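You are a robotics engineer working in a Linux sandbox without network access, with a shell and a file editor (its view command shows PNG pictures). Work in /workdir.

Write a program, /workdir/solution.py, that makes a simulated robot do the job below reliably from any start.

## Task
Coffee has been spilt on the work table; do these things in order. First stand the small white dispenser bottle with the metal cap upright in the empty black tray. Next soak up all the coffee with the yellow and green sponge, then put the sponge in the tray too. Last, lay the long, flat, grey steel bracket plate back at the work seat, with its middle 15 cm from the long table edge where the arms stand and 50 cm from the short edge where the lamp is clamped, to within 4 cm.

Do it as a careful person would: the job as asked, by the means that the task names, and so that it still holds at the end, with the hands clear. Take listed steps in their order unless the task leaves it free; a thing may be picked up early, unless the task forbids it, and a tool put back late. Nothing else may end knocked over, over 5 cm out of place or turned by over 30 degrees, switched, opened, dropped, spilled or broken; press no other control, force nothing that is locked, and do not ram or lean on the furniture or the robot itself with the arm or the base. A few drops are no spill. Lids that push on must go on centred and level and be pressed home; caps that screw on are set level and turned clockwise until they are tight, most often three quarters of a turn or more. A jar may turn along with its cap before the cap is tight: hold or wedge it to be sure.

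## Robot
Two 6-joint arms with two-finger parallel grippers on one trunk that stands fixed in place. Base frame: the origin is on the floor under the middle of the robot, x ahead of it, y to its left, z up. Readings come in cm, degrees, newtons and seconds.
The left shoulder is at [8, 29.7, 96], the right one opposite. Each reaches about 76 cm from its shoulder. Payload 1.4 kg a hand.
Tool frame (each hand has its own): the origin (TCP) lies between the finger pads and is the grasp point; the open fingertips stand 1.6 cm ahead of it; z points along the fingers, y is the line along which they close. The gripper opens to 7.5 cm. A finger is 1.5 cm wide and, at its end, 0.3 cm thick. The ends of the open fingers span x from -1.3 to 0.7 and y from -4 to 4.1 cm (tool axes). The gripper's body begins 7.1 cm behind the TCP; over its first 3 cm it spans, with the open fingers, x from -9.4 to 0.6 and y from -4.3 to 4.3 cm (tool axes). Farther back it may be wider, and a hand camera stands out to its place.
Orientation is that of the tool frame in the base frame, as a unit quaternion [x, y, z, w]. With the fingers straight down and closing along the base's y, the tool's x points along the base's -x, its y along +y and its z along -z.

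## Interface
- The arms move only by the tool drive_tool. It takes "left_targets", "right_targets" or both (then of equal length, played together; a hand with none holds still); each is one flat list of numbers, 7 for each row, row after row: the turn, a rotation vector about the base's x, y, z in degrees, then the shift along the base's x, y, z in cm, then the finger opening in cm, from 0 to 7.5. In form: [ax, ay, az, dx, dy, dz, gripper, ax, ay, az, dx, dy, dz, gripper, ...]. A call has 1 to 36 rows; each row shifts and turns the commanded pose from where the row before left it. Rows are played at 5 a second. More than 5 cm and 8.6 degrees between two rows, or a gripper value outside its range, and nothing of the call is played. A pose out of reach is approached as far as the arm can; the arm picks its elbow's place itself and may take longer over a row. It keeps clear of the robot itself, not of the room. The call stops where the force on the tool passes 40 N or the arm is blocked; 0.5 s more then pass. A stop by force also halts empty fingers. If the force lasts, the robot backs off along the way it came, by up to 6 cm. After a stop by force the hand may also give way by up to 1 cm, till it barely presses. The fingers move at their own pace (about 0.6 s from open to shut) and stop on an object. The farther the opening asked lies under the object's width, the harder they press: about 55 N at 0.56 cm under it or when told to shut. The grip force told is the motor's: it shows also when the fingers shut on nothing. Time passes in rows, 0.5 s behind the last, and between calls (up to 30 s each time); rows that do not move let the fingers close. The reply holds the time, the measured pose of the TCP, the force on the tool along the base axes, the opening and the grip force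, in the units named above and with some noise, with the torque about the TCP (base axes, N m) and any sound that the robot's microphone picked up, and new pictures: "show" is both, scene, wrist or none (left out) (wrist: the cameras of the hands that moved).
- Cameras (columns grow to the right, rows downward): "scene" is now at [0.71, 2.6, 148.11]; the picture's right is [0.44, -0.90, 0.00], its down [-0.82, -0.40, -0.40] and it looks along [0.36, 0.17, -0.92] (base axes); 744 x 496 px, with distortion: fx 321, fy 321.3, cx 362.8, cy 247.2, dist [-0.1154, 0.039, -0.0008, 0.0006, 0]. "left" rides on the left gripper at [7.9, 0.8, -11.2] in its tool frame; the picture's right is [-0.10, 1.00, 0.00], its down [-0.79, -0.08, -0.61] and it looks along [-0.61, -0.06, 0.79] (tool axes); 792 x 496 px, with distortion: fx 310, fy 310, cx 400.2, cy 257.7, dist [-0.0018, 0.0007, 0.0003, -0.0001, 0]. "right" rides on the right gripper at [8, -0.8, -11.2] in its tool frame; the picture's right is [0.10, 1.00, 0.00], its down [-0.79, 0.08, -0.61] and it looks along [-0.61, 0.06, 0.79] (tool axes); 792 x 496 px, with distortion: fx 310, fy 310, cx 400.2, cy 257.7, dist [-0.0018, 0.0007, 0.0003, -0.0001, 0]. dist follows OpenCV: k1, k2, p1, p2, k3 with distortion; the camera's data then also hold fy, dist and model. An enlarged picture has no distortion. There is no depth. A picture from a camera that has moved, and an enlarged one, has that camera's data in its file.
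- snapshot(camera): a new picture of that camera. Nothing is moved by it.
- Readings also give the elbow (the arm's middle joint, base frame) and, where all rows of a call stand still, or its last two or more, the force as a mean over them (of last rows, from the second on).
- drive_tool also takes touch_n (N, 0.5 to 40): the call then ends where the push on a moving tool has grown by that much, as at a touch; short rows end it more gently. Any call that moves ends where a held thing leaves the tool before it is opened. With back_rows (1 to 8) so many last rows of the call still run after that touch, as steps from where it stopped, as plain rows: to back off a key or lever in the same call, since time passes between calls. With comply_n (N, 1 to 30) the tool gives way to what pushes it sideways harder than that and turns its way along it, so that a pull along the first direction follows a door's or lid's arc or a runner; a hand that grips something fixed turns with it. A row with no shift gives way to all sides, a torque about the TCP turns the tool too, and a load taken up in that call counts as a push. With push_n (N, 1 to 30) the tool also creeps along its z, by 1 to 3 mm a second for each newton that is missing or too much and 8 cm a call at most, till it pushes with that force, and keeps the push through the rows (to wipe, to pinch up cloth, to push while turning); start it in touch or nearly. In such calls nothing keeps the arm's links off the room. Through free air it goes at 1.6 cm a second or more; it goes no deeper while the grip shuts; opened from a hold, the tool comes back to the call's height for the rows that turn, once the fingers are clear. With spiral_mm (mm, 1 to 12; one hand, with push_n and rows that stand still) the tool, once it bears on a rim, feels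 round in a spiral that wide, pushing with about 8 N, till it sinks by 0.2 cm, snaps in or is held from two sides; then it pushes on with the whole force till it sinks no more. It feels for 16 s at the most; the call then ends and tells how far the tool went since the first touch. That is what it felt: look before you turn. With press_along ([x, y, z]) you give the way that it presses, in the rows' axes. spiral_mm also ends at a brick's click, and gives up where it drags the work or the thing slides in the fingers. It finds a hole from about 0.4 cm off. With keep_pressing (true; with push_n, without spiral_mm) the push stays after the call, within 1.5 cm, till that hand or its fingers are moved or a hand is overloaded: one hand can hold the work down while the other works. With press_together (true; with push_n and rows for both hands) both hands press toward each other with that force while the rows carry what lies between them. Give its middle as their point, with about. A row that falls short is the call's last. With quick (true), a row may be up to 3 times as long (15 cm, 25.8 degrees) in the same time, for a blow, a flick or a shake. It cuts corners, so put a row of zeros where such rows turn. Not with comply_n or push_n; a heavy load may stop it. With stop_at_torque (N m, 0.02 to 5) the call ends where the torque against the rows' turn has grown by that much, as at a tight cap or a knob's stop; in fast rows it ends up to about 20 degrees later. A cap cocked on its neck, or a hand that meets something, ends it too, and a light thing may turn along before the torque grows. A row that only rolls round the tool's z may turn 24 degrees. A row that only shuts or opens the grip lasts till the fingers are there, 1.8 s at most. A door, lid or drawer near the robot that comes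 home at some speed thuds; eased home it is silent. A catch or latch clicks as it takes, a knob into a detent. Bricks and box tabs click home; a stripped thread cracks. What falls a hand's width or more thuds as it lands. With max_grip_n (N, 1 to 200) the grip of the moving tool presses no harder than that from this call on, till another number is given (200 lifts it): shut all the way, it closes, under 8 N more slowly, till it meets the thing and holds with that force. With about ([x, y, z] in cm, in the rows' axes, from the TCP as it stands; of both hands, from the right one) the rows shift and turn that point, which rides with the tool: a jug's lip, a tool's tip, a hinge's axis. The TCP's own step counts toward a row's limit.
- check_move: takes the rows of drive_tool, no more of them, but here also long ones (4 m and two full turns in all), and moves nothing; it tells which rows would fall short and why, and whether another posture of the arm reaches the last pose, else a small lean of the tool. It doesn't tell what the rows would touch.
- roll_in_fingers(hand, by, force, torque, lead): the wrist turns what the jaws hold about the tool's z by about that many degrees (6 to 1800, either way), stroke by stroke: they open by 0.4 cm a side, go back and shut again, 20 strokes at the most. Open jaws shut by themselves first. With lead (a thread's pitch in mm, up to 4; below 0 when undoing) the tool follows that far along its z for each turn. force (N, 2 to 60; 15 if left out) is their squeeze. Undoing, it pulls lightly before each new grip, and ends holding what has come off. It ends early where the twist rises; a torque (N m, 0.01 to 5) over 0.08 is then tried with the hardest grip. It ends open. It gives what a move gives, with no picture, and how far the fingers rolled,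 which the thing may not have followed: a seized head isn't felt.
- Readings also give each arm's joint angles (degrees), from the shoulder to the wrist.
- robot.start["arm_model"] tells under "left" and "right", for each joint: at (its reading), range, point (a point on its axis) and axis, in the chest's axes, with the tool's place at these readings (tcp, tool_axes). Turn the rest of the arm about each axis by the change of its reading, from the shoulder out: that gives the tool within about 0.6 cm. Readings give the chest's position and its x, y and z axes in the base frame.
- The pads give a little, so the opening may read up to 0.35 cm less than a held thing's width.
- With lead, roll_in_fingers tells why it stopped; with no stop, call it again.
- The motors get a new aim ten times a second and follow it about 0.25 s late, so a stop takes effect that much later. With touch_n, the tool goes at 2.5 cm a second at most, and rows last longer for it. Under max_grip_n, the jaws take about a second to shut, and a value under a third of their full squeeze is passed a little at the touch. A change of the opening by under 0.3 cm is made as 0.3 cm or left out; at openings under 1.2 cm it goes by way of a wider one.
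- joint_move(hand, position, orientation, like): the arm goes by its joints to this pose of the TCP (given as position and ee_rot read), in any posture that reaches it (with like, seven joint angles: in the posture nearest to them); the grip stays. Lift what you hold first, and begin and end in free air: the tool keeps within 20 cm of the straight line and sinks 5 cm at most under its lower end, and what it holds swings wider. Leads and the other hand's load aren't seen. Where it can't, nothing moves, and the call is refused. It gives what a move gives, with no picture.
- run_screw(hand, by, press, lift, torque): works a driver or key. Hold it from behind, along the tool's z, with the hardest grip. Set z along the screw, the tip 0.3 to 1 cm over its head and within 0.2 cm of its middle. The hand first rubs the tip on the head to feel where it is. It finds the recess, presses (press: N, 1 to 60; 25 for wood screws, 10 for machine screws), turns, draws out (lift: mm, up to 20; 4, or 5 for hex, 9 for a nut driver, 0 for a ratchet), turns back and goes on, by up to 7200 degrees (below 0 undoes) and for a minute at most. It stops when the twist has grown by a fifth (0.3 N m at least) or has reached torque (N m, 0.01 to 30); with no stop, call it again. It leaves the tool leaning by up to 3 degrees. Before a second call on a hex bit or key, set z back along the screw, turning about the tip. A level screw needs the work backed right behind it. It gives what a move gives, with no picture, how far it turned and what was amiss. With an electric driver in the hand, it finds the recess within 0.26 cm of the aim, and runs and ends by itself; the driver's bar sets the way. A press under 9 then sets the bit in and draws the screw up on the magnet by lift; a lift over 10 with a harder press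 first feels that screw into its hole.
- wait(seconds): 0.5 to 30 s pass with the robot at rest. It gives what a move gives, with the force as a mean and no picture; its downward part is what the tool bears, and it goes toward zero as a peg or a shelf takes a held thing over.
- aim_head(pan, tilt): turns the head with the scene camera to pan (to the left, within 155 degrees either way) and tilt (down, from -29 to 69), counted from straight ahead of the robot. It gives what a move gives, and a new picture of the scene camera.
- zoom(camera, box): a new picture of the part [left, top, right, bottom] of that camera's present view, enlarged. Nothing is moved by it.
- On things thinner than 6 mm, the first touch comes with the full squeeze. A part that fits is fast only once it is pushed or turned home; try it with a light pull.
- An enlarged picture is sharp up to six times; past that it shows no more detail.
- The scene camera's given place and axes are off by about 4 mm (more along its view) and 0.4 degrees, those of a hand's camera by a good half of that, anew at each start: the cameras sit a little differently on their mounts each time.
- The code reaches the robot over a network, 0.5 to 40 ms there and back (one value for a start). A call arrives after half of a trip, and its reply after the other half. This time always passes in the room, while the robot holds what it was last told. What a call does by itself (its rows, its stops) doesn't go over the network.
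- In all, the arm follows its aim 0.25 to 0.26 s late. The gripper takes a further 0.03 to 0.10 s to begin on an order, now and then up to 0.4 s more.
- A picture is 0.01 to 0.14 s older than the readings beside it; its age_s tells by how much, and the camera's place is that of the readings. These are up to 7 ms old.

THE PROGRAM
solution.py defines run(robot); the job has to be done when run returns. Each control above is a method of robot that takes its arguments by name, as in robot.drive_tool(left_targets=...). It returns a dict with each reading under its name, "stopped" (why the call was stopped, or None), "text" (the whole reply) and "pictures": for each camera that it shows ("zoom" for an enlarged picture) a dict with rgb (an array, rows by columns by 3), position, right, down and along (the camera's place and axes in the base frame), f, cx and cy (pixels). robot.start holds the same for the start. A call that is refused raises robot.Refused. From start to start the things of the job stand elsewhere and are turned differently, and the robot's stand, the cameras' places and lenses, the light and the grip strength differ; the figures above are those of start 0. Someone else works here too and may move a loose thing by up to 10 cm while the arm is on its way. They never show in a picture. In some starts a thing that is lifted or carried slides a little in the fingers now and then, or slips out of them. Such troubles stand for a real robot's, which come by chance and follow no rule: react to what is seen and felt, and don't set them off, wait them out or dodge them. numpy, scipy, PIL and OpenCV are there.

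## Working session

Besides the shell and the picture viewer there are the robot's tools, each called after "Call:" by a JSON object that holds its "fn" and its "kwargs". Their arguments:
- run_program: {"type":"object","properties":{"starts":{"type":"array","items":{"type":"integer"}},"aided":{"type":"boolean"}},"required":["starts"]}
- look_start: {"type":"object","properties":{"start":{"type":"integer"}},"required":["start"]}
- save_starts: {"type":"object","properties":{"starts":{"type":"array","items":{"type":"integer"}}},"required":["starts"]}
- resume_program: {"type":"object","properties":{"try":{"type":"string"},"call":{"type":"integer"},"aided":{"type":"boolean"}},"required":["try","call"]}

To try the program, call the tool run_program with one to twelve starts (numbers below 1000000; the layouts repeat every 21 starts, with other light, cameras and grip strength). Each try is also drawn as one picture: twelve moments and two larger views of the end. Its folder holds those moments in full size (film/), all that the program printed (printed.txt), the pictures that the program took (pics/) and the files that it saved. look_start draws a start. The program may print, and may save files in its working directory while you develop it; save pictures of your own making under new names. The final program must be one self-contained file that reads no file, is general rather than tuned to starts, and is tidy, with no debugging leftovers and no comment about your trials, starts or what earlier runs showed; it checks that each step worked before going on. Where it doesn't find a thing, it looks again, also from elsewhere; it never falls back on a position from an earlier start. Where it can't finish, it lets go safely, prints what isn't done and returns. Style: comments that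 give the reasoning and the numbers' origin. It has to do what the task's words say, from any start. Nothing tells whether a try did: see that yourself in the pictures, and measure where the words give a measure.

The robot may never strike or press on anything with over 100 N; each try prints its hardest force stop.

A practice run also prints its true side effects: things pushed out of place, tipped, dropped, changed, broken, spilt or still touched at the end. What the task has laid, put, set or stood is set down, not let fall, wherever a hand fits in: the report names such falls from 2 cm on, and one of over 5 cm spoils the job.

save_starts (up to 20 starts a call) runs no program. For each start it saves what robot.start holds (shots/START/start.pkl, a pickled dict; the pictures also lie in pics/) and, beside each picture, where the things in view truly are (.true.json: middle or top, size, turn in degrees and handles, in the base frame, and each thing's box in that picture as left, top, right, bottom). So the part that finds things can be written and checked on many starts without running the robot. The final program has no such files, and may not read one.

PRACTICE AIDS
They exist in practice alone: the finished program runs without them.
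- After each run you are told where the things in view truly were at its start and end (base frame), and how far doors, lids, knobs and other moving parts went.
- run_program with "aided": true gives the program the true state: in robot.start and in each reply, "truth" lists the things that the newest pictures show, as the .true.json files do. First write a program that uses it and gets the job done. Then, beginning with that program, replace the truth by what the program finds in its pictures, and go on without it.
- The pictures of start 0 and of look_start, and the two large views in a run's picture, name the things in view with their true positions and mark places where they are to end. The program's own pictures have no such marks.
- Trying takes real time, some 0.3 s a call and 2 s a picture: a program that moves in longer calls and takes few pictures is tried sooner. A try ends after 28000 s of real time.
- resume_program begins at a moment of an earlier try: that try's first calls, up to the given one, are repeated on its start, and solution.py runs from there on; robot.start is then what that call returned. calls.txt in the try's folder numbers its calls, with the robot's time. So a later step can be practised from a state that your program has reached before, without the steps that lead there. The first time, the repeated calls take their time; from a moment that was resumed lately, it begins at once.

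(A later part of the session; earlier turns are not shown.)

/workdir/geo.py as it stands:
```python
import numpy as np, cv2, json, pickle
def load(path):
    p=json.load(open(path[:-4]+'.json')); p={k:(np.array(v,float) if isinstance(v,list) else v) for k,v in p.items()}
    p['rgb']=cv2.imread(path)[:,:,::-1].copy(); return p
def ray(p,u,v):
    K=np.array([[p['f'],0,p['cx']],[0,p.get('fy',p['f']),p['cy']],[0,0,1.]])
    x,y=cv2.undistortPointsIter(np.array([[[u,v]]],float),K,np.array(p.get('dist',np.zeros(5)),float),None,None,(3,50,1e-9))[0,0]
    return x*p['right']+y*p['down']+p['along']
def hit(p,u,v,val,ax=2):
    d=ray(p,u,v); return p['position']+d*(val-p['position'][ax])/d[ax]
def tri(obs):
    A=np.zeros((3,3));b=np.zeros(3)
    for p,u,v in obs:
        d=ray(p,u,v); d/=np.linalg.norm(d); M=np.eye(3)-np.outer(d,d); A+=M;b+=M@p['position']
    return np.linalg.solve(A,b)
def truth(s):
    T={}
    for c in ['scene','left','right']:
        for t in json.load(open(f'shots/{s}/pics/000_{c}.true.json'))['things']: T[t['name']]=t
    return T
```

```bash
cd /workdir && cat src/p5_task.py && cat dev.py && cat res.py
```

```text
# ------------------------------------------------------------------------------------- the job

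BEND, PRESS = 3.3, 7.0          # while wiping: the wrist's bend in degrees (3 N of drag), and the most force
TRIES = 8                       # for each step


def level(pose):
    """The pose of a thing that stands on the table, without the tilt and height that it seems to have."""
    return standing(*pose[:2, 3], yaw_of(pose))


class Job:
    def __init__(self, robot):
        self.robot, self.table = robot, Table()
        self.arms = {hand: Arm(robot, hand) for hand in BASES}
        self.head = self.scene = None          # the head's angles, and the scene camera's data there
        self.area = None                       # the part of the table that is searched
        # The arm that holds something, what it holds, and the tool's pose in that thing's frame.
        self.arm = self.held = self.grip = None
        self.skew = None                       # how that thing seemed tilted and raised when it stood level
        self.bias = None                       # where the hand found it, less where the scene camera did
        self.sweeps = 0                        # how often all of the spill has been wiped over

    # ----------------------------------------------------------------------------- moving about

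    def travel(self, arm, goal):
        laden = arm is self.arm
        way = self.table.way(arm.hand, arm.goal, goal, *((self.held, self.grip) if laden else ()))
        if way is None:
            raise Upset("the %s hand has no free way" % arm.hand)
        if laden:
            arm.glide(*way)
        else:
            arm.move(*way, pace=3.0)

    def park(self):
        for hand, pose in PARKED.items():
            if length(self.arms[hand].goal, pose) > 0.1:
                self.travel(self.arms[hand], pose)

    # ---------------------------------------------------------------------------------- looking

    def turn_head(self, pan=8, tilt=58):
        """The scene camera's view; by default all of the work area lies in it."""
        if self.head != (pan, tilt):
            self.head, self.scene = (pan, tilt), self.robot.aim_head(pan=pan, tilt=tilt)["pictures"]["scene"]
        return View(self.robot, "scene", self.scene, self.area)

    def table_edge(self, heads, area, axis, contrast):
        for head in heads:
            place = straight_edge(TopView(self.turn_head(*head).pic, area, 0.25), axis, contrast)
            if place is not None:
                return place
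        raise Failed("an edge of the table is not to be seen")

    def measure_table(self):
        """Finds the two edges that the work seat is measured from."""
        right, left = self.arms["right"], self.arms["left"]
        # The lamp's place is not known yet. Drawn in along itself first, the arm swings inside it.
        x, y, _ = right.pose[:3, 3] - BASES["right"]
        right.move(outstretched("right", np.degrees(np.arctan2(y, x)), 21), pace=3)
        # The stand may hide the near edge. It shows to the stand's left once the upper arm leans forward.
        left.move(shift(z=95 - left.goal[2, 3]) @ left.goal, outstretched("left", 0, 52, 25), pace=3)
        # Only the first stretch counts, as the edge curves in farther on. The floor there is dark.
        self.table.near = self.table_edge([(70, 60), (50, 62), (85, 55)], (5, 32, 50, 68), 0, 0.8)
        self.park()
        # The rounded rim lies in shade, which makes the bright top seem to end 0.5 cm early.
        self.table.right = self.table_edge([(8, 58), (-15, 58), (-30, 50)], (26, 90, -50, -12), 1, 0.35) - 0.5
        self.area = (self.table.near - 2, 78, self.table.right, 52)          # as far as the arms reach
        LOG("seat", self.table.seat[:2, 3].round(1))

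    def viewpoints(self):
        """The scene camera in three directions, then each hand's camera from over the table."""
        for head in ((8, 58), (-12, 52), (25, 52)):
            yield self.turn_head(*head)
        for hand, heading in (("left", -15), ("right", 35)):
            arm = self.arms[hand]
            self.travel(arm, outstretched(hand, heading, 42, 45, 112))
            yield View(self.robot, hand, arm.camera(), self.area)
            self.park()

    def survey(self, needed, others=("tray", "bottle", "sponge", "bracket")):
        """Finds the needed things anew, and the others as far as they are to be seen."""
        self.park()
        missing = list(dict.fromkeys([*needed, *others]))
        for view in self.viewpoints():
            for name in missing[:]:
                found = next((found for found in getattr(view, name)() if found is not None), None)
                if found is None:
                    continue
                missing.remove(name)
                if name == "puddle":
                    self.table.spill = found
                else:
                    self.table.things[name] = level(found)
                    LOG("found", name, found[:3, 3].round(1), round(yaw_of(found)))
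            if not missing:
                return self.park()
        if set(needed) & set(missing):
            raise Failed("not to be found: " + ", ".join(missing))

    def sight(self, arm, name, guess, reach, turns=(-4, 0, 4)):
        """The thing's pose as the hand's camera sees it, in the frame of the readings, or None."""
        view = View(self.robot, arm.hand, arm.camera(), None)
        pic = view.close_up(name, guess, reach + 0.5, apply(arm.pose, grid([-1, 1], [-5, 5], [FINGERTIP])))
        # The camera sits some millimetres off on its mount; the open fingertips show by how much.
        offset = fingertip_offset(pic, arm.pose, arm.width) if arm is not self.arm else None
        if offset is not None:
            arm.offsets.append(offset)
        pic["position"] = pic["position"] - np.median(arm.offsets or 0) * arm.pose[:3, 1]
        pose = view.confirm(name, pic, guess, turns, reach, behind_gripper(pic, arm.pose, arm.width))
        LOG("  sight", offset and round(offset, 2), pose is not None and difference(guess, pose).round(1))
        return pose if pose is not None and length(pose, guess) < reach + 2 else None

    def tray_stayed(self):
        """Looks past the laden arm whether the tray is still where it was; notes where it is."""
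        view, before = self.turn_head(), self.table.things["tray"]
        pic = view.close_up("tray", before, 11)
        hidden = behind_arm(pic, self.arm.hand, self.arm.pose)
        for turns, reach in (((0,), 1), (range(-30, 31, 3), 11)):
            pose = view.confirm("tray", pic, before, turns, reach, hidden)
            if pose is not None:
                LOG("  tray", difference(before, pose).round(1))
                if length(pose, before) < 1:
                    return True
                self.table.things["tray"] = level(pose)
                return False
        raise Upset("the tray is no longer to be seen")

    # ---------------------------------------------------------------------------------- handling

    def close_in(self, arm, name, grip):
        """Brings the open fingers round the thing, checking its place at each step. Returns its pose."""
        def go(pose, back, reach=1.0):
            """The thing's pose as seen from so far back, and how far it lies off the fingers' middle."""
            arm.move(pose @ grip @ shift(z=-back), pace=1.0)
            arm.settle(0.2 if back <= clear else 0.5)
            pose = self.sight(arm, name, pose, reach)
            if pose is None:
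                raise Upset("the %s is no longer where it was" % name)
            LOG("  off", round(back, 1), apply(inverse(arm.pose), (pose @ grip)[:3, 3])[1].round(2))
            return pose, abs(apply(inverse(arm.pose), (pose @ grip)[:3, 3])[1])

        play = (arm.opening - SIZES[name][1]) / 2
        clear = next((back for back in np.arange(0, HOVER, 0.1) if gaps_to(
            [(np.eye(4), SIZES[name])], apply(grip, [[0.7, 0, FINGERTIP - back]]))[0] > 0.8), HOVER)
        pose, _ = go(self.table.things[name], HOVER, 2.5)
        if clear < 5:
            pose, _ = go(pose, clear + 3)
        for _ in range(6):          # centre the fingers while their tips are still clear of it
            pose, off = go(pose, clear)
            if off < play / 4:
                break
        if name != "bracket":
            pose, off = go(pose, clear - 1.4)
            if off > play:
                raise Upset("a fingertip would land on the " + name)
            pose, _ = go(pose, 0.0)
        return pose

    def take(self, name, takes):
        """Grips the thing in the first of these ways and lifts it."""
        hand, grip = next(takes, (None, None))
        if hand is None:
            raise Failed("no hand has room to take the " + name)
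        arm, (wide, narrow, force) = self.arms[hand], HOLD[name]
        arm.opening = wide
        LOG("take", name, arm.hand, round(np.degrees(np.arccos(-grip[2, 2]))))
        self.table.misses.append(self.table.things[name] @ grip)          # until it has come off
        self.travel(arm, self.table.things[name] @ grip @ shift(z=-HOVER))
        pose = self.close_in(arm, name, grip)
        if name == "bracket":          # both fingertips have to bear on the table
            arm.lower()
            arm.move(shift(z=-0.4) @ arm.goal)
        LOG("  at", difference(arm.pose, pose @ grip).round(2))
        arm.fingers(narrow, force)
        self.arm, self.held, self.skew = arm, name, inverse(level(pose)) @ pose
        self.grip = inverse(level(pose)) @ arm.pose
        moved = apart(pose, self.table.things[name]) > 1.5
        self.bias = np.zeros(2) if moved else (pose - self.table.things[name])[:2, 3]
        LOG("  bias", self.bias.round(1))
        self.check_hold()
        self.table.misses.pop()
        self.lift()

    def lift(self):
        """Brings what is held to the height at which it is carried."""
        thing = self.arm.goal @ inverse(self.grip)
        self.arm.move(shift(z=LIFT) @ level(thing) @ self.grip, pace=0.7)
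        self.arm.settle(0.5)
        self.check_hold()

    def holds(self):
        """Whether the fingers have the thing as they should."""
        if self.held == "sponge":
            return self.arm.squeeze > 3
        return abs(self.arm.width - SIZES[self.held][1]) < 0.7

    def check_hold(self):
        if not self.holds():
            raise Upset("the %s is not in the fingers" % self.held)

    def note_slide(self):
        """Sees how a rigid thing now sits in the fingers, since it may have slid."""
        if self.held != "sponge":
            arm = self.arm
            pose = self.sight(arm, self.held, arm.pose @ inverse(self.grip) @ self.skew, 2.5, (0,))
            if pose is not None:
                self.grip = self.skew @ inverse(pose) @ arm.pose

    def carry(self, places):
        """Carries what is held to the best of these places, and holds it over that."""
        arm, name = self.arm, self.held
        self.note_slide()
        for _, place in self.table.ranked(arm.hand, name, arm.goal, self.grip, places):
            if self.table.way(arm.hand, arm.goal, shift(z=LIFT) @ place @ self.grip, name, self.grip):
                LOG("carry", name, place[:3, 3].round(1), round(yaw_of(place)))
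                self.travel(arm, shift(z=LIFT) @ place @ self.grip)
                self.check_hold()
                return place
        raise Upset("there is no way to a place for the " + name)

    def set_down(self, place):
        arm = self.arm
        self.note_slide()
        arm.move(shift(z=1.8) @ place @ self.grip, pace=0.7)
        arm.settle(0.3)
        self.table.things[self.held] = place
        self.let_go()

    def put(self):
        """Takes what is held to where it belongs."""
        for _ in range(3):
            place = self.carry(self.table.destinations(self.held))
            if self.held == "bracket" or self.tray_stayed():
                return self.set_down(place)
        raise Upset("the tray does not stay in its place")

    def let_go(self):
        """Lowers the hand until what it may hold is borne, opens it and backs away."""
        arm, name = self.arm, self.held
        if arm.squeeze > 3 and arm.width > 1:
            arm.lower()
            LOG("  lowered", round(arm.pose[2, 3] - self.grip[2, 3], 2))
        arm.fingers(HOLD[name][0])
        self.arm = self.held = self.grip = None
        arm.move(arm.pose @ shift(z=-HOVER), pace=1.0)

    def recover(self):
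        """After an upset: sets down what is still held at a free place, and takes the hands clear."""
        if self.held:
            self.arm.fingers(*HOLD[self.held][1:])          # lets the fingers come to rest
            if self.holds():
                self.lift()
                self.set_down(self.carry(self.table.stops(self.held, self.arm.pose)))
            else:
                self.let_go()
        for arm in self.arms.values():
            for _ in range(3):
                if self.table.room(arm.hand, [arm.pose])[0] < 1:
                    arm.move(arm.pose @ shift(z=-3), pace=1.0)

    # ----------------------------------------------------------------------------------- wiping

    def rub(self, way, times):
        """Wipes along the way and back so many times, and lifts the sponge again."""
        arm, depth = self.arm, 0.2
        self.travel(arm, shift(z=LIFT) @ way[0])
        way = [shift(*self.bias) @ pose for pose in way]
        arm.move(shift(z=1.5) @ way[0], pace=0.7)
        arm.settle(0.3)
        arm.move(way[0], pace=0.7)
        for leg in [way, way[::-1]] * times:
            for pose in (pose for a, b in zip(leg, leg[1:]) for pose in line(a, b, int(length(a, b) / 2.2) + 2)[1:]):
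                arm.move(shift(z=-depth) @ pose, pace=0.8, within=7)
                self.check_hold()
                # The sponge drags as hard as it is pressed. Pressed hard, it would trail its way by
                # many centimetres, so the depth is held where the wrist's bend and the force are small.
                bend = np.linalg.norm(difference(pose, arm.pose)[:2])
                too_deep = max(0.15 * (bend - BEND), 0.08 * (arm.force[2] - PRESS))
                depth = np.clip(depth - np.clip(too_deep, -0.12, 0.5), -1.0, 1.5)
                LOG("  wipe", round(bend, 1), round(depth, 2), arm.force, difference(pose, arm.pose)[3:].round(1))
            for _ in range(3 * (leg is way)):          # at the far end, make up for the trailing
                if apart(arm.pose, way[-1]) > 0.3:
                    arm.move(shift(*0.8 * (way[-1] - arm.pose)[:2, 3]) @ arm.goal, pace=0.8, within=7)
        self.lift()

    def leftovers(self):
        """Holds the sponge aside and returns the points where coffee is still to be seen."""
        view, spill = self.turn_head(), self.table.spill
        cols, rows = np.int32(project(view.pic, spill)).T
        self.carry([(pose, merit) for pose, merit in self.table.stops("sponge", self.table.seat)
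                    if not behind_arm(view.pic, self.arm.hand, shift(z=LIFT) @ pose @ self.grip)[rows, cols].any()
                    and np.linalg.norm(spill - pose[:3, 3], axis=1).min() > 8])
        spots = view.drops(spill)
        return spots[gaps_to(self.table.obstacles("sponge"), spots) > 0.3]          # the bracket has a tan label

    # ------------------------------------------------------------------------------------ steps

    def get_bearings(self):
        """Finds what stays where it is: the table's edges, the lamp and the coffee."""
        self.measure_table()
        self.survey(["lamp", "puddle"], ())
        return True

    def bring(self, name):
        """One go at bringing a thing to its place; says whether it already is there."""
        if self.held != name:
            self.survey([name, "tray"])
            if self.table.in_place(name):
                return True
            self.take(name, self.table.takes(name))
        self.put()
        return False

    def wipe(self):
        """One go at soaking up the coffee; says whether it is gone."""
        self.survey(["sponge", "tray"])
        self.take("sponge", self.table.wiping_takes())
        hand = self.arm.hand
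        while self.sweeps < 2:          # the first leaves a film that is too pale to see
            way, share = self.table.lanes(hand, self.grip)
            if way is None:
                raise Upset("there is no room to wipe")
            LOG("lanes", len(way), round(share, 3), round(yaw_of(way[0] @ inverse(self.grip))))
            self.rub(way, 1)
            self.sweeps += 1
        for pad in (0.0, -0.3, -0.7, -1.0):          # ever closer to what the lanes swerved round
            spots = self.leftovers()
            LOG("brown", len(spots), spots[::max(len(spots) // 3, 1), :2].round(1).tolist())
            if not len(spots):
                return True
            while len(spots):
                near = np.linalg.norm(spots - spots[0], axis=1) < 4
                way = self.table.dab(hand, self.grip, spots[near], pad, yaw_of(self.arm.goal @ inverse(self.grip)))
                if way:
                    LOG("dab", (way[-1] @ inverse(self.grip))[:2, 3].round(1), round(yaw_of(way[-1] @ inverse(self.grip))), (way[0] - way[-1])[:2, 3].round(1))
                    self.rub(way, 2)
                spots = spots[~near]
        if len(self.leftovers()) * DROP_CELL ** 2 > 1.5:          # cm²: more than a few drops
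            raise Upset("some coffee is left")
        return True

    def check(self):
        """One go at righting whatever has left its place since; says whether all is in place."""
        self.survey(["tray", *HOLD])
        wrong = [name for name in HOLD if not self.table.in_place(name)]
        if wrong:
            self.bring(wrong[0])
        return not wrong

    def repeat(self, step):
        """Does a step until it finds itself done."""
        upset = False
        for _ in range(TRIES):
            try:
                if upset:
                    self.recover()
                    upset = False
                if step():
                    return
            except Upset as reason:
                print("Beginning the step again:", reason)
                LOG("UPSET", reason)
                upset = True
        raise Failed("it went wrong too often")

    def give_up(self):
        """Sets down what is held, if need be right where it is, and takes the hands clear."""
        for action in (self.recover, lambda: self.held and self.let_go(), self.park):
            try:
                action()
            except (Upset, self.robot.Refused) as reason:
                print("While letting go:", reason)


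def run(robot):
    job = Job(robot)
    steps = {"finding the work seat, the lamp and the coffee": job.get_bearings,
             "standing the bottle in the tray": lambda: job.bring("bottle"),
             "soaking up the coffee": job.wipe,
             "putting the sponge in the tray": lambda: job.bring("sponge"),
             "laying the bracket at the work seat": lambda: job.bring("bracket"),
             "checking that all has stayed in place": job.check}
    for number, step in enumerate(steps.values()):
        try:
            job.repeat(step)
        except (Failed, robot.Refused) as reason:
            job.give_up()
            print("Stopped: %s. Not done: %s." % (reason, "; ".join(list(steps)[number:])))
            return
    print("The job is done.")


# ---- development only
np.set_printoptions(suppress=True, linewidth=200)
_log = open("log.txt", "w")
def LOG(*a): print(*a, file=_log, flush=True)
_play = Arm.play
def _logged(self, steps, **options):
    try:
        return _play(self, steps, **options)
    finally:
        LOG("    .", self.hand[0], len(steps), self.pose[:3, 3].round(1), difference(self.goal, self.pose).round(1), self.width, self.force)
_read = Arm.read
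def _read2(self, reply):
    _read(self, reply); self.reply = reply
    if "out of reach" in reply.get("text", ""): LOG("SHORT", reply["text"][reply["text"].index("out of reach"):][:300].split("\n")[0])
Arm.play, Arm.read = _logged, _read2
import sys,glob,re
for d in sorted(glob.glob(f'runs/{sys.argv[1]}_*')):
    L=open(d+'/log.txt').read().splitlines(); pat=sys.argv[2] if len(sys.argv)>2 else r'^(seat|take|carry|UPSET|lanes|brown)|False$|tray \[|lowered'
    print('==',d); print('\n'.join(l[:150] for l in L if re.search(pat,l)))
```

```bash
cd /workdir && cat src/p2_vision.py
```

```text
# -------------------------------------------------------------------------------------- vision

def project(pic, points):
    """The pixels at which a picture shows these points."""
    rays = np.asarray(points, float) - pic["position"]
    depth = np.maximum(rays @ pic["along"], 0.1)
    x, y = rays @ pic["right"] / depth, rays @ pic["down"] / depth
    k1, k2, p1, p2, k3 = pic.get("dist", np.zeros(5))
    r2 = np.minimum(x * x + y * y, 4.0)          # the lens formula holds only near the picture
    gain = 1 + r2 * (k1 + r2 * (k2 + r2 * k3))
    u = x * gain + 2 * p1 * x * y + p2 * (r2 + 2 * x * x)
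    v = y * gain + 2 * p2 * x * y + p1 * (r2 + 2 * y * y)
    return np.stack([pic["cx"] + pic["f"] * u, pic["cy"] + pic.get("fy", pic["f"]) * v], -1)


def logs(rgb, blur=0.0):
    """Log colours, in which light, shade and colour cast are mere offsets (12 tames dark grain)."""
    rgb = rgb.astype(np.float32)
    return np.log((cv2.GaussianBlur(rgb, (0, 0), blur) if blur else rgb) + 12)


DROP_CELL = 0.15          # drops are searched on a grid this fine


def coffee_brown(colour):
    """Whether a colour, relative to the table's, is that of coffee.

    Coffee is 0.6 to 1.1 more red than blue, the table's old stain 0.35 at most. Yellow is nearly
    as green as it is red.
    """
    red, green, blue = np.moveaxis(colour, -1, 0)
    return (red - blue > 0.45) & (red - green > 0.25 * (red - blue)) & (green - blue > 0.15)


class TopView:
    """The level plane at height z, seen from straight above. Rows go along x, columns along y."""

    def __init__(self, pic, area, cell, z=TABLE):
        self.cell = cell
        self.x, self.y = np.arange(*area[:2], cell), np.arange(*area[2:], cell)
        self.xy = np.stack(np.meshgrid(self.x, self.y, indexing="ij"), -1)
        uv = project(pic, np.dstack([self.xy, np.full(self.xy.shape[:2], z)])).astype(np.float32)
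        height, width = pic["rgb"].shape[:2]
        self.seen = ((uv >= 0) & (uv <= [width - 1, height - 1])).all(-1)
        pixels = np.median(np.linalg.norm(np.diff(uv, axis=1), axis=-1))
        colour = cv2.remap(logs(pic["rgb"], max(0.6, 0.4 * pixels)), uv[..., 0], uv[..., 1],
                           cv2.INTER_LINEAR, borderMode=cv2.BORDER_REPLICATE)
        # The bare table is the brighter half of the view; colours are given relative to it.
        light = colour.mean(-1)
        bare = self.seen & (light >= np.median(light[self.seen] if self.seen.any() else light))
        self.colour = colour - (np.median(colour[bare], axis=0) if bare.any() else 0)
        self.light = self.colour.mean(-1)

    def matches(self, value, size, rim, yaws, count=1, hollow=False):
        """The places (x, y, yaw, contrast) where a rectangle's value stands out most from its rim."""
        reach = int((np.hypot(*size) / 2 + 1.5 * rim) / self.cell) + 1
        u, v = np.mgrid[-reach:reach + 1, -reach:reach + 1] * self.cell
        value = np.where(self.seen, value, 0).astype(np.float32)
        scores = []
        for yaw in np.radians(yaws):
            along = np.abs(u * np.cos(yaw) + v * np.sin(yaw)) - size[0] / 2
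            across = np.abs(v * np.cos(yaw) - u * np.sin(yaw)) - size[1] / 2
            out = np.maximum(along, across)
            inner = (out < 0) & (out > (-rim if hollow else -np.inf))
            outer = (out > 0.3 * rim) & (out < 1.3 * rim)
            # Each half of the rim counts alone, so that a mere edge of something is no match.
            side = v * np.cos(yaw) - u * np.sin(yaw) > 0
            scores.append(np.minimum(*[
                cv2.filter2D(value, -1, np.float32(inner / inner.sum() - half / half.sum()))
                for half in (outer & side, outer & ~side)]))
        best, which = np.max(scores, axis=0), np.argmax(scores, axis=0)
        found = []
        for _ in range(count):
            at = np.unravel_index(best.argmax(), best.shape)
            found.append((*self.xy[at], yaws[which[at]], best[at]))
            best[np.linalg.norm(self.xy - self.xy[at], axis=-1) < size[0] / 2] = -np.inf
        return found


def straight_edge(view, axis, contrast):
    """Where along this axis the table begins, or None: the first long line at which the light
    rises by about the contrast. Things and arms may hide a third of it."""
    light = np.moveaxis(np.where(view.seen, view.light, np.nan), axis, 0)
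    across, along = (view.x, view.y) if axis == 0 else (view.y, view.x)
    gap = int(round(0.6 / view.cell))
    rise = np.zeros_like(light)
    rise[gap:-gap] = np.minimum(np.nan_to_num(light[2 * gap:] - light[:-2 * gap]) / contrast, 1)
    shares = []
    for slope in np.tan(np.radians(np.arange(-3, 3.1, 0.5))):
        rows = np.arange(len(across))[:, None] + slope * (along - along.mean()) / view.cell
        lines = ndimage.map_coordinates(rise, [rows, np.indices(rows.shape)[1]], order=1)
        shares.append(np.sort(lines, axis=1)[:, len(along) // 3:].mean(1))
    share = np.max(shares, axis=0)
    if share.max() < 0.7:
        return None
    share[across > across[np.argmax(share >= 0.7)] + 2] = 0
    return across[share >= share.max() - 0.1].mean()


UNSEEN = 0.3          # what a hidden point of an outline counts: as much as chance would give it


class Edges:
    """For eight directions, each pixel's distance to the nearest edge that runs that way."""

    def __init__(self, pic, image, least, hidden=None):
        self.pic = pic
        image = np.atleast_3d(image).astype(np.float32)
        gx, gy = (np.atleast_3d(cv2.Sobel(image, cv2.CV_32F, *order, scale=1 / 8))
                  for order in ((1, 0), (0, 1)))
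        strongest = (gx * gx + gy * gy).argmax(-1)[..., None]
        gx, gy = (np.take_along_axis(g, strongest, -1)[..., 0] for g in (gx, gy))
        least = max(least, 2.5 * np.median(np.hypot(gx, gy)))          # above the grain
        scaled = [np.int16(np.clip(g * 100 / least, -20000, 20000)) for g in (gx, gy)]
        edge = cv2.Canny(*scaled, 100, 170, L2gradient=True) > 0
        self.open = np.ones(edge.shape, bool) if hidden is None else ~hidden
        self.open[[0, -1]] = self.open[:, [0, -1]] = False
        way = np.arctan2(gx, -gy) * 8 / np.pi
        self.distance = np.array([
            cv2.distanceTransform(np.uint8(~(edge & self.open & (abs((way - k + 4) % 8 - 4) < 0.95))),
                                  cv2.DIST_L2, 5) for k in range(8)]).clip(0, 50)

    def pixels(self, points):
        uv = np.round(project(self.pic, points)).astype(int)
        return uv[..., 1].clip(0, self.open.shape[0] - 1), uv[..., 0].clip(0, self.open.shape[1] - 1)

    def outline(self, shape, pose):
        """Points of the shape's outline from this camera, and the way it runs at each."""
        points, ways, hulls = [], [], []
        for part in shape:
            uv = project(self.pic, apply(pose, part)).astype(np.float32)
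            ring = cv2.convexHull(uv, returnPoints=False)[:, 0]
            ring = np.r_[ring, ring[0]]
            sides = np.diff(uv[ring], axis=0)
            run = np.r_[0, np.cumsum(np.linalg.norm(sides, axis=1))]
            stops = np.linspace(0, run[-1], 120 if part is shape[-1] else 60, endpoint=False)
            samples = np.c_[tuple(np.interp(stops, run, part[ring, k]) for k in range(3))]
            sides = sides[np.searchsorted(run, stops, "right") - 1]
            free = [all(cv2.pointPolygonTest(hull, tuple(p), True) < -2 for hull in hulls)
                    for p in project(self.pic, apply(pose, samples))]
            points.append(samples[free])
            ways.append(np.round(np.arctan2(sides[free, 1], sides[free, 0]) * 8 / np.pi).astype(int) % 8)
            hulls.append(uv[ring])
        return np.vstack(points), np.concatenate(ways)

    def fit(self, shape, guesses, offsets, spread):
        """The pose near one of the guesses at which the shape's outline lies best on the edges.

        Each guess is tried at all offsets; the best few are refined, within the spread (degrees,
        then cm) that is likely. Returns the pose and the share of the outline that is confirmed.
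        """
        pixel = np.linalg.norm(guesses[0][:3, 3] - self.pic["position"]) / self.pic["f"]
        loose, tight = max(0.25 / pixel, 2.0), max(0.08 / pixel, 1.5)
        tried = []
        for guess in guesses:
            points, ways = self.outline(shape, guess)
            rows, cols = self.pixels(apply(guess, points) + offsets[:, None])
            near = np.exp(-0.5 * (self.distance[ways, rows, cols] / loose) ** 2)
            score = np.where(self.open[rows, cols], near, UNSEEN).mean(1)
            tried.append((score.max(), shift(*offsets[score.argmax()]) @ guess))
        tried.sort(key=lambda entry: -entry[0])
        fits = [self.refine(shape, pose, spread, loose, tight) for _, pose in tried[:4]]
        return max(fits, key=lambda fit: fit[2] * (fit[1] - UNSEEN))[:2]

    def refine(self, shape, start, spread, loose, tight):
        """Returns the pose, the confirmed share of the outline in view, and the share in view."""
        def gaps(step):
            uv = project(self.pic, apply(stepped(start, step * spread), points))
            return ndimage.map_coordinates(self.distance, [ways, uv[:, 1], uv[:, 0]], order=1, cval=50)

        def cost(step, scale):
            return -np.exp(-0.5 * (gaps(step) / scale) ** 2).sum() + 0.5 * step @ step

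        step = np.zeros(6)
        for scale in (loose, tight):
            pose = stepped(start, step * spread)
            points, ways = self.outline(shape, pose)
            shown = self.open[self.pixels(apply(pose, points))]
            points, ways = points[shown], ways[shown]
            if shown.mean() < 0.15:
                return start, 0.0, 1.0
            step = optimize.minimize(cost, step, (scale,), "L-BFGS-B",
                                     options={"eps": 0.01, "maxiter": 30}).x
        return stepped(start, step * spread), np.exp(-0.5 * (gaps(step) / tight) ** 2).mean(), shown.mean()


def faint_edges(pic, hidden=None):
    """Edges down to 0.7 % a pixel, as those of a white thing on the white table are."""
    return Edges(pic, logs(pic["rgb"], 1.6), 0.007, hidden)


def strong_edges(pic, hidden=None):
    """Edges of 3 % a pixel in any colour; the rims of shadows are softer."""
    return Edges(pic, logs(pic["rgb"], 1.2), 0.03, hidden)


def dark_edges(pic, hidden=None):
    """The border of what is far darker than the table."""
    light = logs(pic["rgb"], 0.8).mean(-1)
    dark = light < np.percentile(light, 70) - 0.75
    return Edges(pic, cv2.GaussianBlur(np.float32(dark), (0, 0), 1.5), 0.08, hidden)


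def dark_spots(pic, place, radius):
    """Small black spots round a place: their pixels, and where they lie at the bracket's height."""
    size = 0.075 * pic["f"] / np.linalg.norm(place - pic["position"])          # a hole is 0.22 wide
    light = logs(pic["rgb"]).mean(-1)
    fine = cv2.GaussianBlur(light, (0, 0), max(0.7, 0.7 * size))
    width = 2 * int(2.5 * size + 2) + 1
    depth = cv2.morphologyEx(fine, cv2.MORPH_BLACKHAT,
                             cv2.getStructuringElement(cv2.MORPH_ELLIPSE, (width, width)))
    rows, cols = np.nonzero((depth == cv2.dilate(depth, np.ones((width, width)))) & (depth > 0.13))
    half, spots = width // 2, []
    for row, col in zip(rows, cols):
        patch = depth[max(row - half, 0):row + half + 1, max(col - half, 0):col + half + 1]
        if patch.shape != (width, width):
            continue
        weight = np.maximum(patch - 0.5 * depth[row, col], 0)
        if not (weight[[0, -1]].any() or weight[:, [0, -1]].any()):          # a dot and no line
            down, right = ndimage.center_of_mass(weight)
            spots.append((col + right - half, row + down - half, depth[row, col]))
    uv = np.array(sorted(spots, key=lambda spot: -spot[2])).reshape(-1, 3)[:, :2]
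    rays = (pic["along"] + np.outer(uv[:, 0] - pic["cx"], pic["right"]) / pic["f"]
            + np.outer(uv[:, 1] - pic["cy"], pic["down"]) / pic["f"])
    run = (place[2] + BRACKET[2] - pic["position"][2]) / np.minimum(rays[:, 2], -0.01)
    xy = (pic["position"] + rays * run[:, None])[:, :2]
    near = np.linalg.norm(xy - place[:2], axis=1) < radius
    return uv[near][:40], xy[near][:40]


def fit_holes(pic, place, radius, spread):
    """The bracket's pose from its holes in an enlarged picture, or None. Nine must be seen."""
    uv, xy = dark_spots(pic, place, radius)
    spots, holes = xy @ [1, 1j], HOLES[:, :2] @ [1, 1j]
    # Take each two spots for two holes of the long row and count the other holes that then fit.
    tried = []
    for (a, b), (i, j) in itertools.product(itertools.permutations(spots, 2), ((0, 5), (1, 6), (1, 4))):
        factor = (b - a) / (holes[j] - holes[i])
        if 0.75 < abs(factor) < 1.3:
            gaps = abs((a + factor * (holes - holes[i]))[:, None] - spots)
            tried.append((np.maximum(1 - (gaps.min(1) / 0.5) ** 2, 0).sum(), a - factor * holes[i],
                          factor, gaps))
    if not tried:
        return None
    _, middle, factor, gaps = max(tried, key=lambda entry: entry[0])
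    start = standing(middle.real, middle.imag, np.angle(factor, deg=True), place[2])
    pairs = np.nonzero(gaps.min(1) < 0.45)[0]
    seen = uv[gaps.argmin(1)]

    def misses(step):
        pixels = project(pic, apply(stepped(start, step * spread), HOLES[pairs])) - seen[pairs]
        return np.r_[pixels.ravel() / 0.3, step]          # a spot's middle is good to 0.3 pixels

    while len(pairs) >= 9:
        step = optimize.least_squares(misses, np.zeros(6)).x
        errors = 0.3 * np.linalg.norm(misses(step)[:-6].reshape(-1, 2), axis=1)
        if errors.max() < 1.5:
            return stepped(start, step * spread)
        pairs = np.delete(pairs, errors.argmax())
    return None


def covered(pic, parts):
    """The pixels that these convex clouds of points cover."""
    mask = np.zeros(pic["rgb"].shape[:2], np.uint8)
    for points in parts:
        cv2.fillConvexPoly(mask, cv2.convexHull(np.int32(project(pic, points))), 1)
    return mask > 0


def behind_gripper(pic, tool, opening):
    """The pixels of a hand's picture that its own fingers and their rail hide."""
    finger = np.vstack([grid([-1.3, 0.9], [-0.2, 0.6], [1.8]), grid([-4, 1.2], [-0.3, 2.5], [-5, -7.5])])
    finger[:, 1] += opening / 2
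    rail = grid([-4, 1.0], [-5, 5], [-5.3, -9.5])
    return covered(pic, [apply(tool, part) for part in (finger, finger * [1, -1, 1], rail)])


def fingertip_offset(pic, tool, opening):
    """How far along the tool's y the picture shows the fingertips beside their true place, or None."""
    light, offsets, found = logs(pic["rgb"], 1.0).mean(-1), np.arange(-0.8, 0.8, 0.02), []
    for side in (-1, 1):
        uv = project(pic, apply(tool, grid(np.linspace(-0.7, 0.1, 9), side * opening / 2 + offsets, [FINGERTIP])))
        across = ndimage.map_coordinates(light, uv.T[::-1], order=1, mode="nearest").reshape(9, -1).mean(0)
        fall = -side * ndimage.gaussian_filter1d(across, 2, order=1)
        if fall.max() > 0.05:          # a black finger against the table gives about 0.15
            found.append(offsets[fall.argmax()])
    return np.mean(found) if len(found) == 2 and np.ptp(found) < 0.35 else None


class View:
    """What one camera sees from where it now is; area is the part of the table to search."""

    def __init__(self, robot, camera, pic, area):
        self.robot, self.camera, self.pic, self.area = robot, camera, pic, area

    def spread(self, reach):
        """How far a thing may seem turned and shifted from a guess that is good to reach cm.

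        A hand's camera is off by degrees, but nearly alike in pictures taken close together.
        """
        if self.camera == "scene":
            return np.array([0.3, 0.3, 4, 0.5, 0.5, 0.2])
        return np.array([1.2 * reach, 1.2 * reach, 4, 1, 1, 0.3 * reach])

    def enlarged(self, points):
        uv, size = project(self.pic, points).reshape(-1, 2), np.array(self.pic["rgb"].shape[1::-1])
        low = np.clip(uv.min(0), 0, size - 40)
        box = [int(side) for side in (*low, *np.clip(uv.max(0), low + 40, size))]
        return self.robot.zoom(camera=self.camera, box=box)["pictures"]["zoom"]

    def close_up(self, name, pose, margin, *more):
        box = skin(np.add(SIZES[name], [2 * margin, 2 * margin, 3])) - [0, 0, 1]
        return self.enlarged(np.vstack([apply(pose, box), *more]))

    def overview(self):
        return self.enlarged(grid(self.area[:2], self.area[2:], [TABLE, TABLE + 9]))

    def from_above(self, height=0.0):
        return TopView(self.overview, self.area, 0.25, TABLE + height)

    def confirm(self, name, pic, guess, turns, reach, hidden=None):
        """The thing's pose near the guess, if the picture bears it out; else None."""
        if name == "bracket":
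            return fit_holes(pic, guess[:3, 3], 9 + reach, self.spread(reach) * [1, 1, 1, 2, 2, 2])
        shape, edges, least = {"bottle": (BOTTLE_SHAPE, faint_edges, 0.6),
                               "sponge": (SPONGE_SHAPE, strong_edges, 0.65),
                               "tray": (TRAY_SHAPE, dark_edges, 0.45)}[name]
        steps = np.arange(-reach, reach + 0.01, 0.25)
        heights = [0] if self.camera == "scene" else [-0.6, 0, 0.6]
        pose, support = edges(pic, hidden).fit(shape, [guess @ turn(z=by) for by in turns],
                                               grid(steps, steps, heights), self.spread(reach))
        LOG("  fit", name, self.camera, round(support, 2))
        return pose if support > least else None

    def tray(self):
        """A black rim."""
        top = self.from_above(TRAY[2])
        for x, y, yaw, _ in top.matches(np.clip(-top.light, 0, 1.2), TRAY[:2], 0.8, range(0, 180, 3), 2, True):
            yield self.confirm("tray", self.overview, standing(x, y, yaw), (-2, 0, 2), 1)

    def sponge(self):
        """A green rectangle."""
        top = self.from_above(SPONGE[2])
        green = np.clip(top.colour[..., 1] - top.colour[..., ::2].max(-1), 0, 0.3)
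        for x, y, yaw, _ in top.matches(green, SPONGE[:2], 1, range(0, 180, 10), 2):
            guess = standing(x, y, yaw)
            yield self.confirm("sponge", self.close_up("sponge", guess, 4), guess, (-5, 0, 5), 1)

    def bottle(self):
        """A pale blue disc at the cap's height, with the white body's outline under it."""
        top = self.from_above(BOTTLE[2])
        pale = (np.ptp(top.colour, axis=-1) < 0.4) & (top.light > -0.8)
        blue = np.clip(top.colour[..., 1:].min(-1) - top.colour[..., 0], 0, 0.2)
        for x, y, _, _ in top.matches(np.where(pale, blue, 0), (3.4, 3.4), 1.3, (0, 45), 4):
            guess = standing(x, y, 0)
            yield self.confirm("bottle", self.close_up("bottle", guess, 5), guess, range(0, 90, 6), 1.5)

    def bracket(self):
        """A bar a little bluer than the table, with the bracket's pattern of holes."""
        top = self.from_above()
        pale = ndimage.binary_erosion((np.ptp(top.colour, axis=-1) < 0.25) & (top.light > -0.6), iterations=2)
        blue = np.clip(top.colour[..., 2] - top.colour[..., 0], -0.03, 0.08)
        for x, y, yaw, _ in top.matches(np.where(pale, blue, 0), (13, 3.2), 1, range(0, 180, 6), 6):
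            guess = standing(x, y, yaw)
            yield self.confirm("bracket", self.close_up("bracket", guess, 4), guess, (), 3)

    def lamp(self):
        """A pole on a foot, somewhere along the right edge; the foot's middle is 3 cm from the edge."""
        guesses = [standing(x, self.area[2] + 3, 0) for x in np.arange(self.area[0] + 10, self.area[1], 4)]
        offsets = grid(np.arange(-2, 2, 0.25), np.arange(-2, 2, 0.25), [0])
        spread = self.spread(2) / [1, 1, 4, 1, 1, 1]          # the foot is square to the edge
        edges = Edges(self.overview, logs(self.overview["rgb"], 1.0), 0.012)
        pose, support = edges.fit(LAMP_SHAPE, guesses, offsets, spread)
        LOG("  fit lamp", round(support, 2))
        yield pose if support > 0.5 else None

    def puddle(self):
        """The points of the largest brown patch and of the drops round it."""
        top = self.from_above()
        brown = top.seen & coffee_brown(top.colour)
        patches, count = ndimage.label(brown)
        if count:
            largest = patches == 1 + np.bincount(patches.ravel())[1:].argmax()
            if largest.sum() * top.cell ** 2 > 10:          # cm², more than a tool's handle
                spots = top.xy[brown & (ndimage.distance_transform_edt(~largest) * top.cell < 4)]
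                yield np.c_[spots, np.full(len(spots), TABLE)]

    def drops(self, spill):
        """The brown points within 2.5 cm of where the spill was."""
        low, high = spill.min(0) - 4, spill.max(0) + 4
        area = (low[0], high[0], low[1], high[1])
        top = TopView(self.enlarged(grid(area[:2], area[2:], [TABLE])), area, DROP_CELL)
        spots = top.xy[top.seen & coffee_brown(top.colour)]
        spots = np.c_[spots, np.full(len(spots), TABLE)]
        LOG("tint", np.percentile(top.colour[..., 0] - top.colour[..., 2], [50, 97, 99.5, 100]).round(2))
        return spots[spatial.KDTree(spill).query(spots)[0] < 2.5]
```

```bash
cd /workdir; cat t_plan.py; cat fit_self.py; cat x5.py; nproc
```

```text
import sys,time,pickle
exec(''.join(open(f'src/{f}.py').read() for f in ('p1_head','p2_vision','p3_arm','p4_plan','p5_task')))
from geo import truth
LOG=lambda *a:None
def setup(s):
    class R: start=pickle.load(open(f'shots/{s}/start.pkl','rb'))
    J=Job(R); B=J.table; T=truth(s); gl=T['stained table front']['top']; B.near,B.right=gl[0]-11,gl[1]-47
    B.things['lamp']=standing(B.near+31,B.right+3,0)
    P=grid(np.arange(-5.2,5.3,.5),np.arange(-7.5,7.6,.5),[0]); B.spill=P[(P[:,0]/5.25)**2+(P[:,1]/7.5)**2<1]+B.seat[:3,3]+[-2,-2,0]
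    for n,k,d in (('bottle','alcohol dispenser',0),('tray','black parts tray',0),('bracket','steel bracket',90)):
        if k in T: B.things[n]=standing(*T[k]['centre'][:2],T[k]['yaw']+d)
    if 'sponge' in T:
        c=np.array(T['sponge']['corners']); e=max((c[0]-c[3],c[0]-c[1]),key=np.linalg.norm); B.things['sponge']=standing(*T['sponge']['centre'][:2],np.degrees(np.arctan2(e[1],e[0])))
    for a in J.arms.values():
        def mv(*p,pace=0,a=a): a.goal=a.pose=p[-1]; J.n.append(len(p))
        a.move=a.glide=mv
    J.n=[]; J.arms['right'].goal=outstretched('right',-50,21); J.park(); J.note_slide=J.check_hold=lambda:None
    return J
def tl(g): return round(np.degrees(np.arccos(-g[2,2])))
def has(B,hand,name,H): return room(hand,[H,shift(z=LIFT)@H,H@shift(z=-4.5),H@shift(z=-9)],HOLD[name][0],B.obstacles(name)).min()
def sim(J,name):
    out=''; B=J.table
    for hop in range(3):
        t0=time.time(); J.n=[]; tk=B.takes(name)
        if name=='sponge' and hop==0: tk=B.wiping_takes()
        hand,g=next(tk,(None,None))
        if hand is None: raise Failed(out+'no take')
        arm=J.arms[hand]; h1=has(B,hand,name,B.things[name]@g)
        arm.opening=HOLD[name][0]; J.travel(arm,B.things[name]@g@shift(z=-HOVER)); arm.goal=shift(z=LIFT)@B.things[name]@g; J.arm,J.held,J.grip=arm,name,g; arm.width=SIZES[name][1]
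        if name=='sponge' and hop==0:
            w,sh=B.lanes(hand,g); J.travel(arm,shift(z=LIFT)@w[0]); out+=f'W{len(w)},{sh:.2f} '
        p=J.carry(B.destinations(name)); B.things[name]=p; J.arm=J.held=None; arm.goal=p@g@shift(z=-HOVER); J.park()
        gp=gaps_to(B.obstacles(name),apply(p,skin(SIZES[name]))).min()
        out+=f'{name[:3]} {hand[0]}{tl(g)} {h1:.1f}/{has(B,hand,name,p@g):.1f}/{gp:.1f} {"".join(map(str,J.n))} {time.time()-t0:.0f}s|'
        if B.in_place(name): break
    return out
def whole(J):
    o=''
    for n in ('bottle','sponge','bracket'):
        try: o+=sim(J,n)
        except (Upset,Failed) as e: o+=f'{n} FAIL {e!r} | '; J.arm=J.held=None
    return o
if __name__=='__main__':
  for s in range(21): print(s,whole(setup(s)),flush=True)
import pickle,re,numpy as np
import solution as S
np.set_printoptions(suppress=True,linewidth=200,precision=1)
O=pickle.load(open('runs/018_start3/probe.pkl','rb')); D=[]
for y,z,yaw,tilt,op,t in O:
    m=re.search(r'\(row (\d+): ([^;]*); short by ([\d.]+)',t)
    if m and ("body" not in m[2] or int(m[1])<3): continue
    x=35-0.5*(int(m[1])-2)+0.4 if m else 18.5
    D.append((S.shift(x,y,z)@S.pointing(yaw,tilt),op,bool(m),(x,y,z,yaw,tilt)))
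if __name__=='__main__':
    R=[]
    for P,op,hit,info in D:
        mid,r=S.arm_balls('left',P[None],op); mid=mid[0]
        a=S.gaps_to([S.STAND],mid)-r; b=np.linalg.norm((mid-S.BASES['left'])[:16,:2],axis=-1)-r[:16]-S.FOOT_RADIUS
        R.append((hit,min(a.min(),b.min()),a.min(),a.argmin(),b.min(),b.argmin(),*info,op))
    R=np.array(R); H=R[R[:,0]==1]; print(len(R),len(H),np.percentile(H[:,1],[0,10,50,90,100]), np.percentile(R[R[:,0]==0][:,1],[0,10,50]))
    for k in np.unique(H[:,3]):
        h=H[(H[:,3]==k)&(H[:,2]<H[:,4])]
        if len(h): print('stand ball',k,len(h),np.percentile(h[:,2],[0,10,50,90,100]))
    h=H[H[:,2]>=H[:,4]]; print('foot',len(h),np.percentile(h[:,4],[0,10,50,90,100]))
    print(H[np.argsort(-H[:,1])[:25],1:])


def run(robot):
    import pickle
    arms = {h: Arm(robot, h) for h in BASES}
    out = []
    rng = np.random.default_rng(0)
    arm = arms["left"]
    for n in range(420):
        y = rng.uniform(-5, 42); tilt = rng.choice([0, 0, 10, 20, 30, 40]); z = rng.choice([76.5, 76.5, 77.2, 78.5, 81, 85])
        yaw = rng.uniform(-135, 135) + np.degrees(np.arctan2(y - 30, 16)); opening = rng.choice([4.0, 6.2, 7.5])
        first = shift(35, y, z) @ pointing(yaw, tilt); last = shift(18.5, y, z) @ pointing(yaw, tilt)
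        if posture("left", np.array([first, shift(-10) @ first]))[0].min() < 0.5: continue
        mid = shift(35, y, 92) @ pointing(yaw, tilt)
        poses = [arm.pose, mid, *line(first, last, 34)]
        rows = [float(v) for a, b in zip(poses, poses[1:]) for v in (*difference(a, b), opening)]
        try: r = robot.check_move(left_targets=rows)
        except robot.Refused as e: out.append((y, z, yaw, tilt, opening, 'REF ' + str(e))); continue
        out.append((y, z, yaw, tilt, opening, r["text"] if isinstance(r, dict) else r))
    pickle.dump(out, open("probe.pkl", "wb"))
    print(len(out))
2
```

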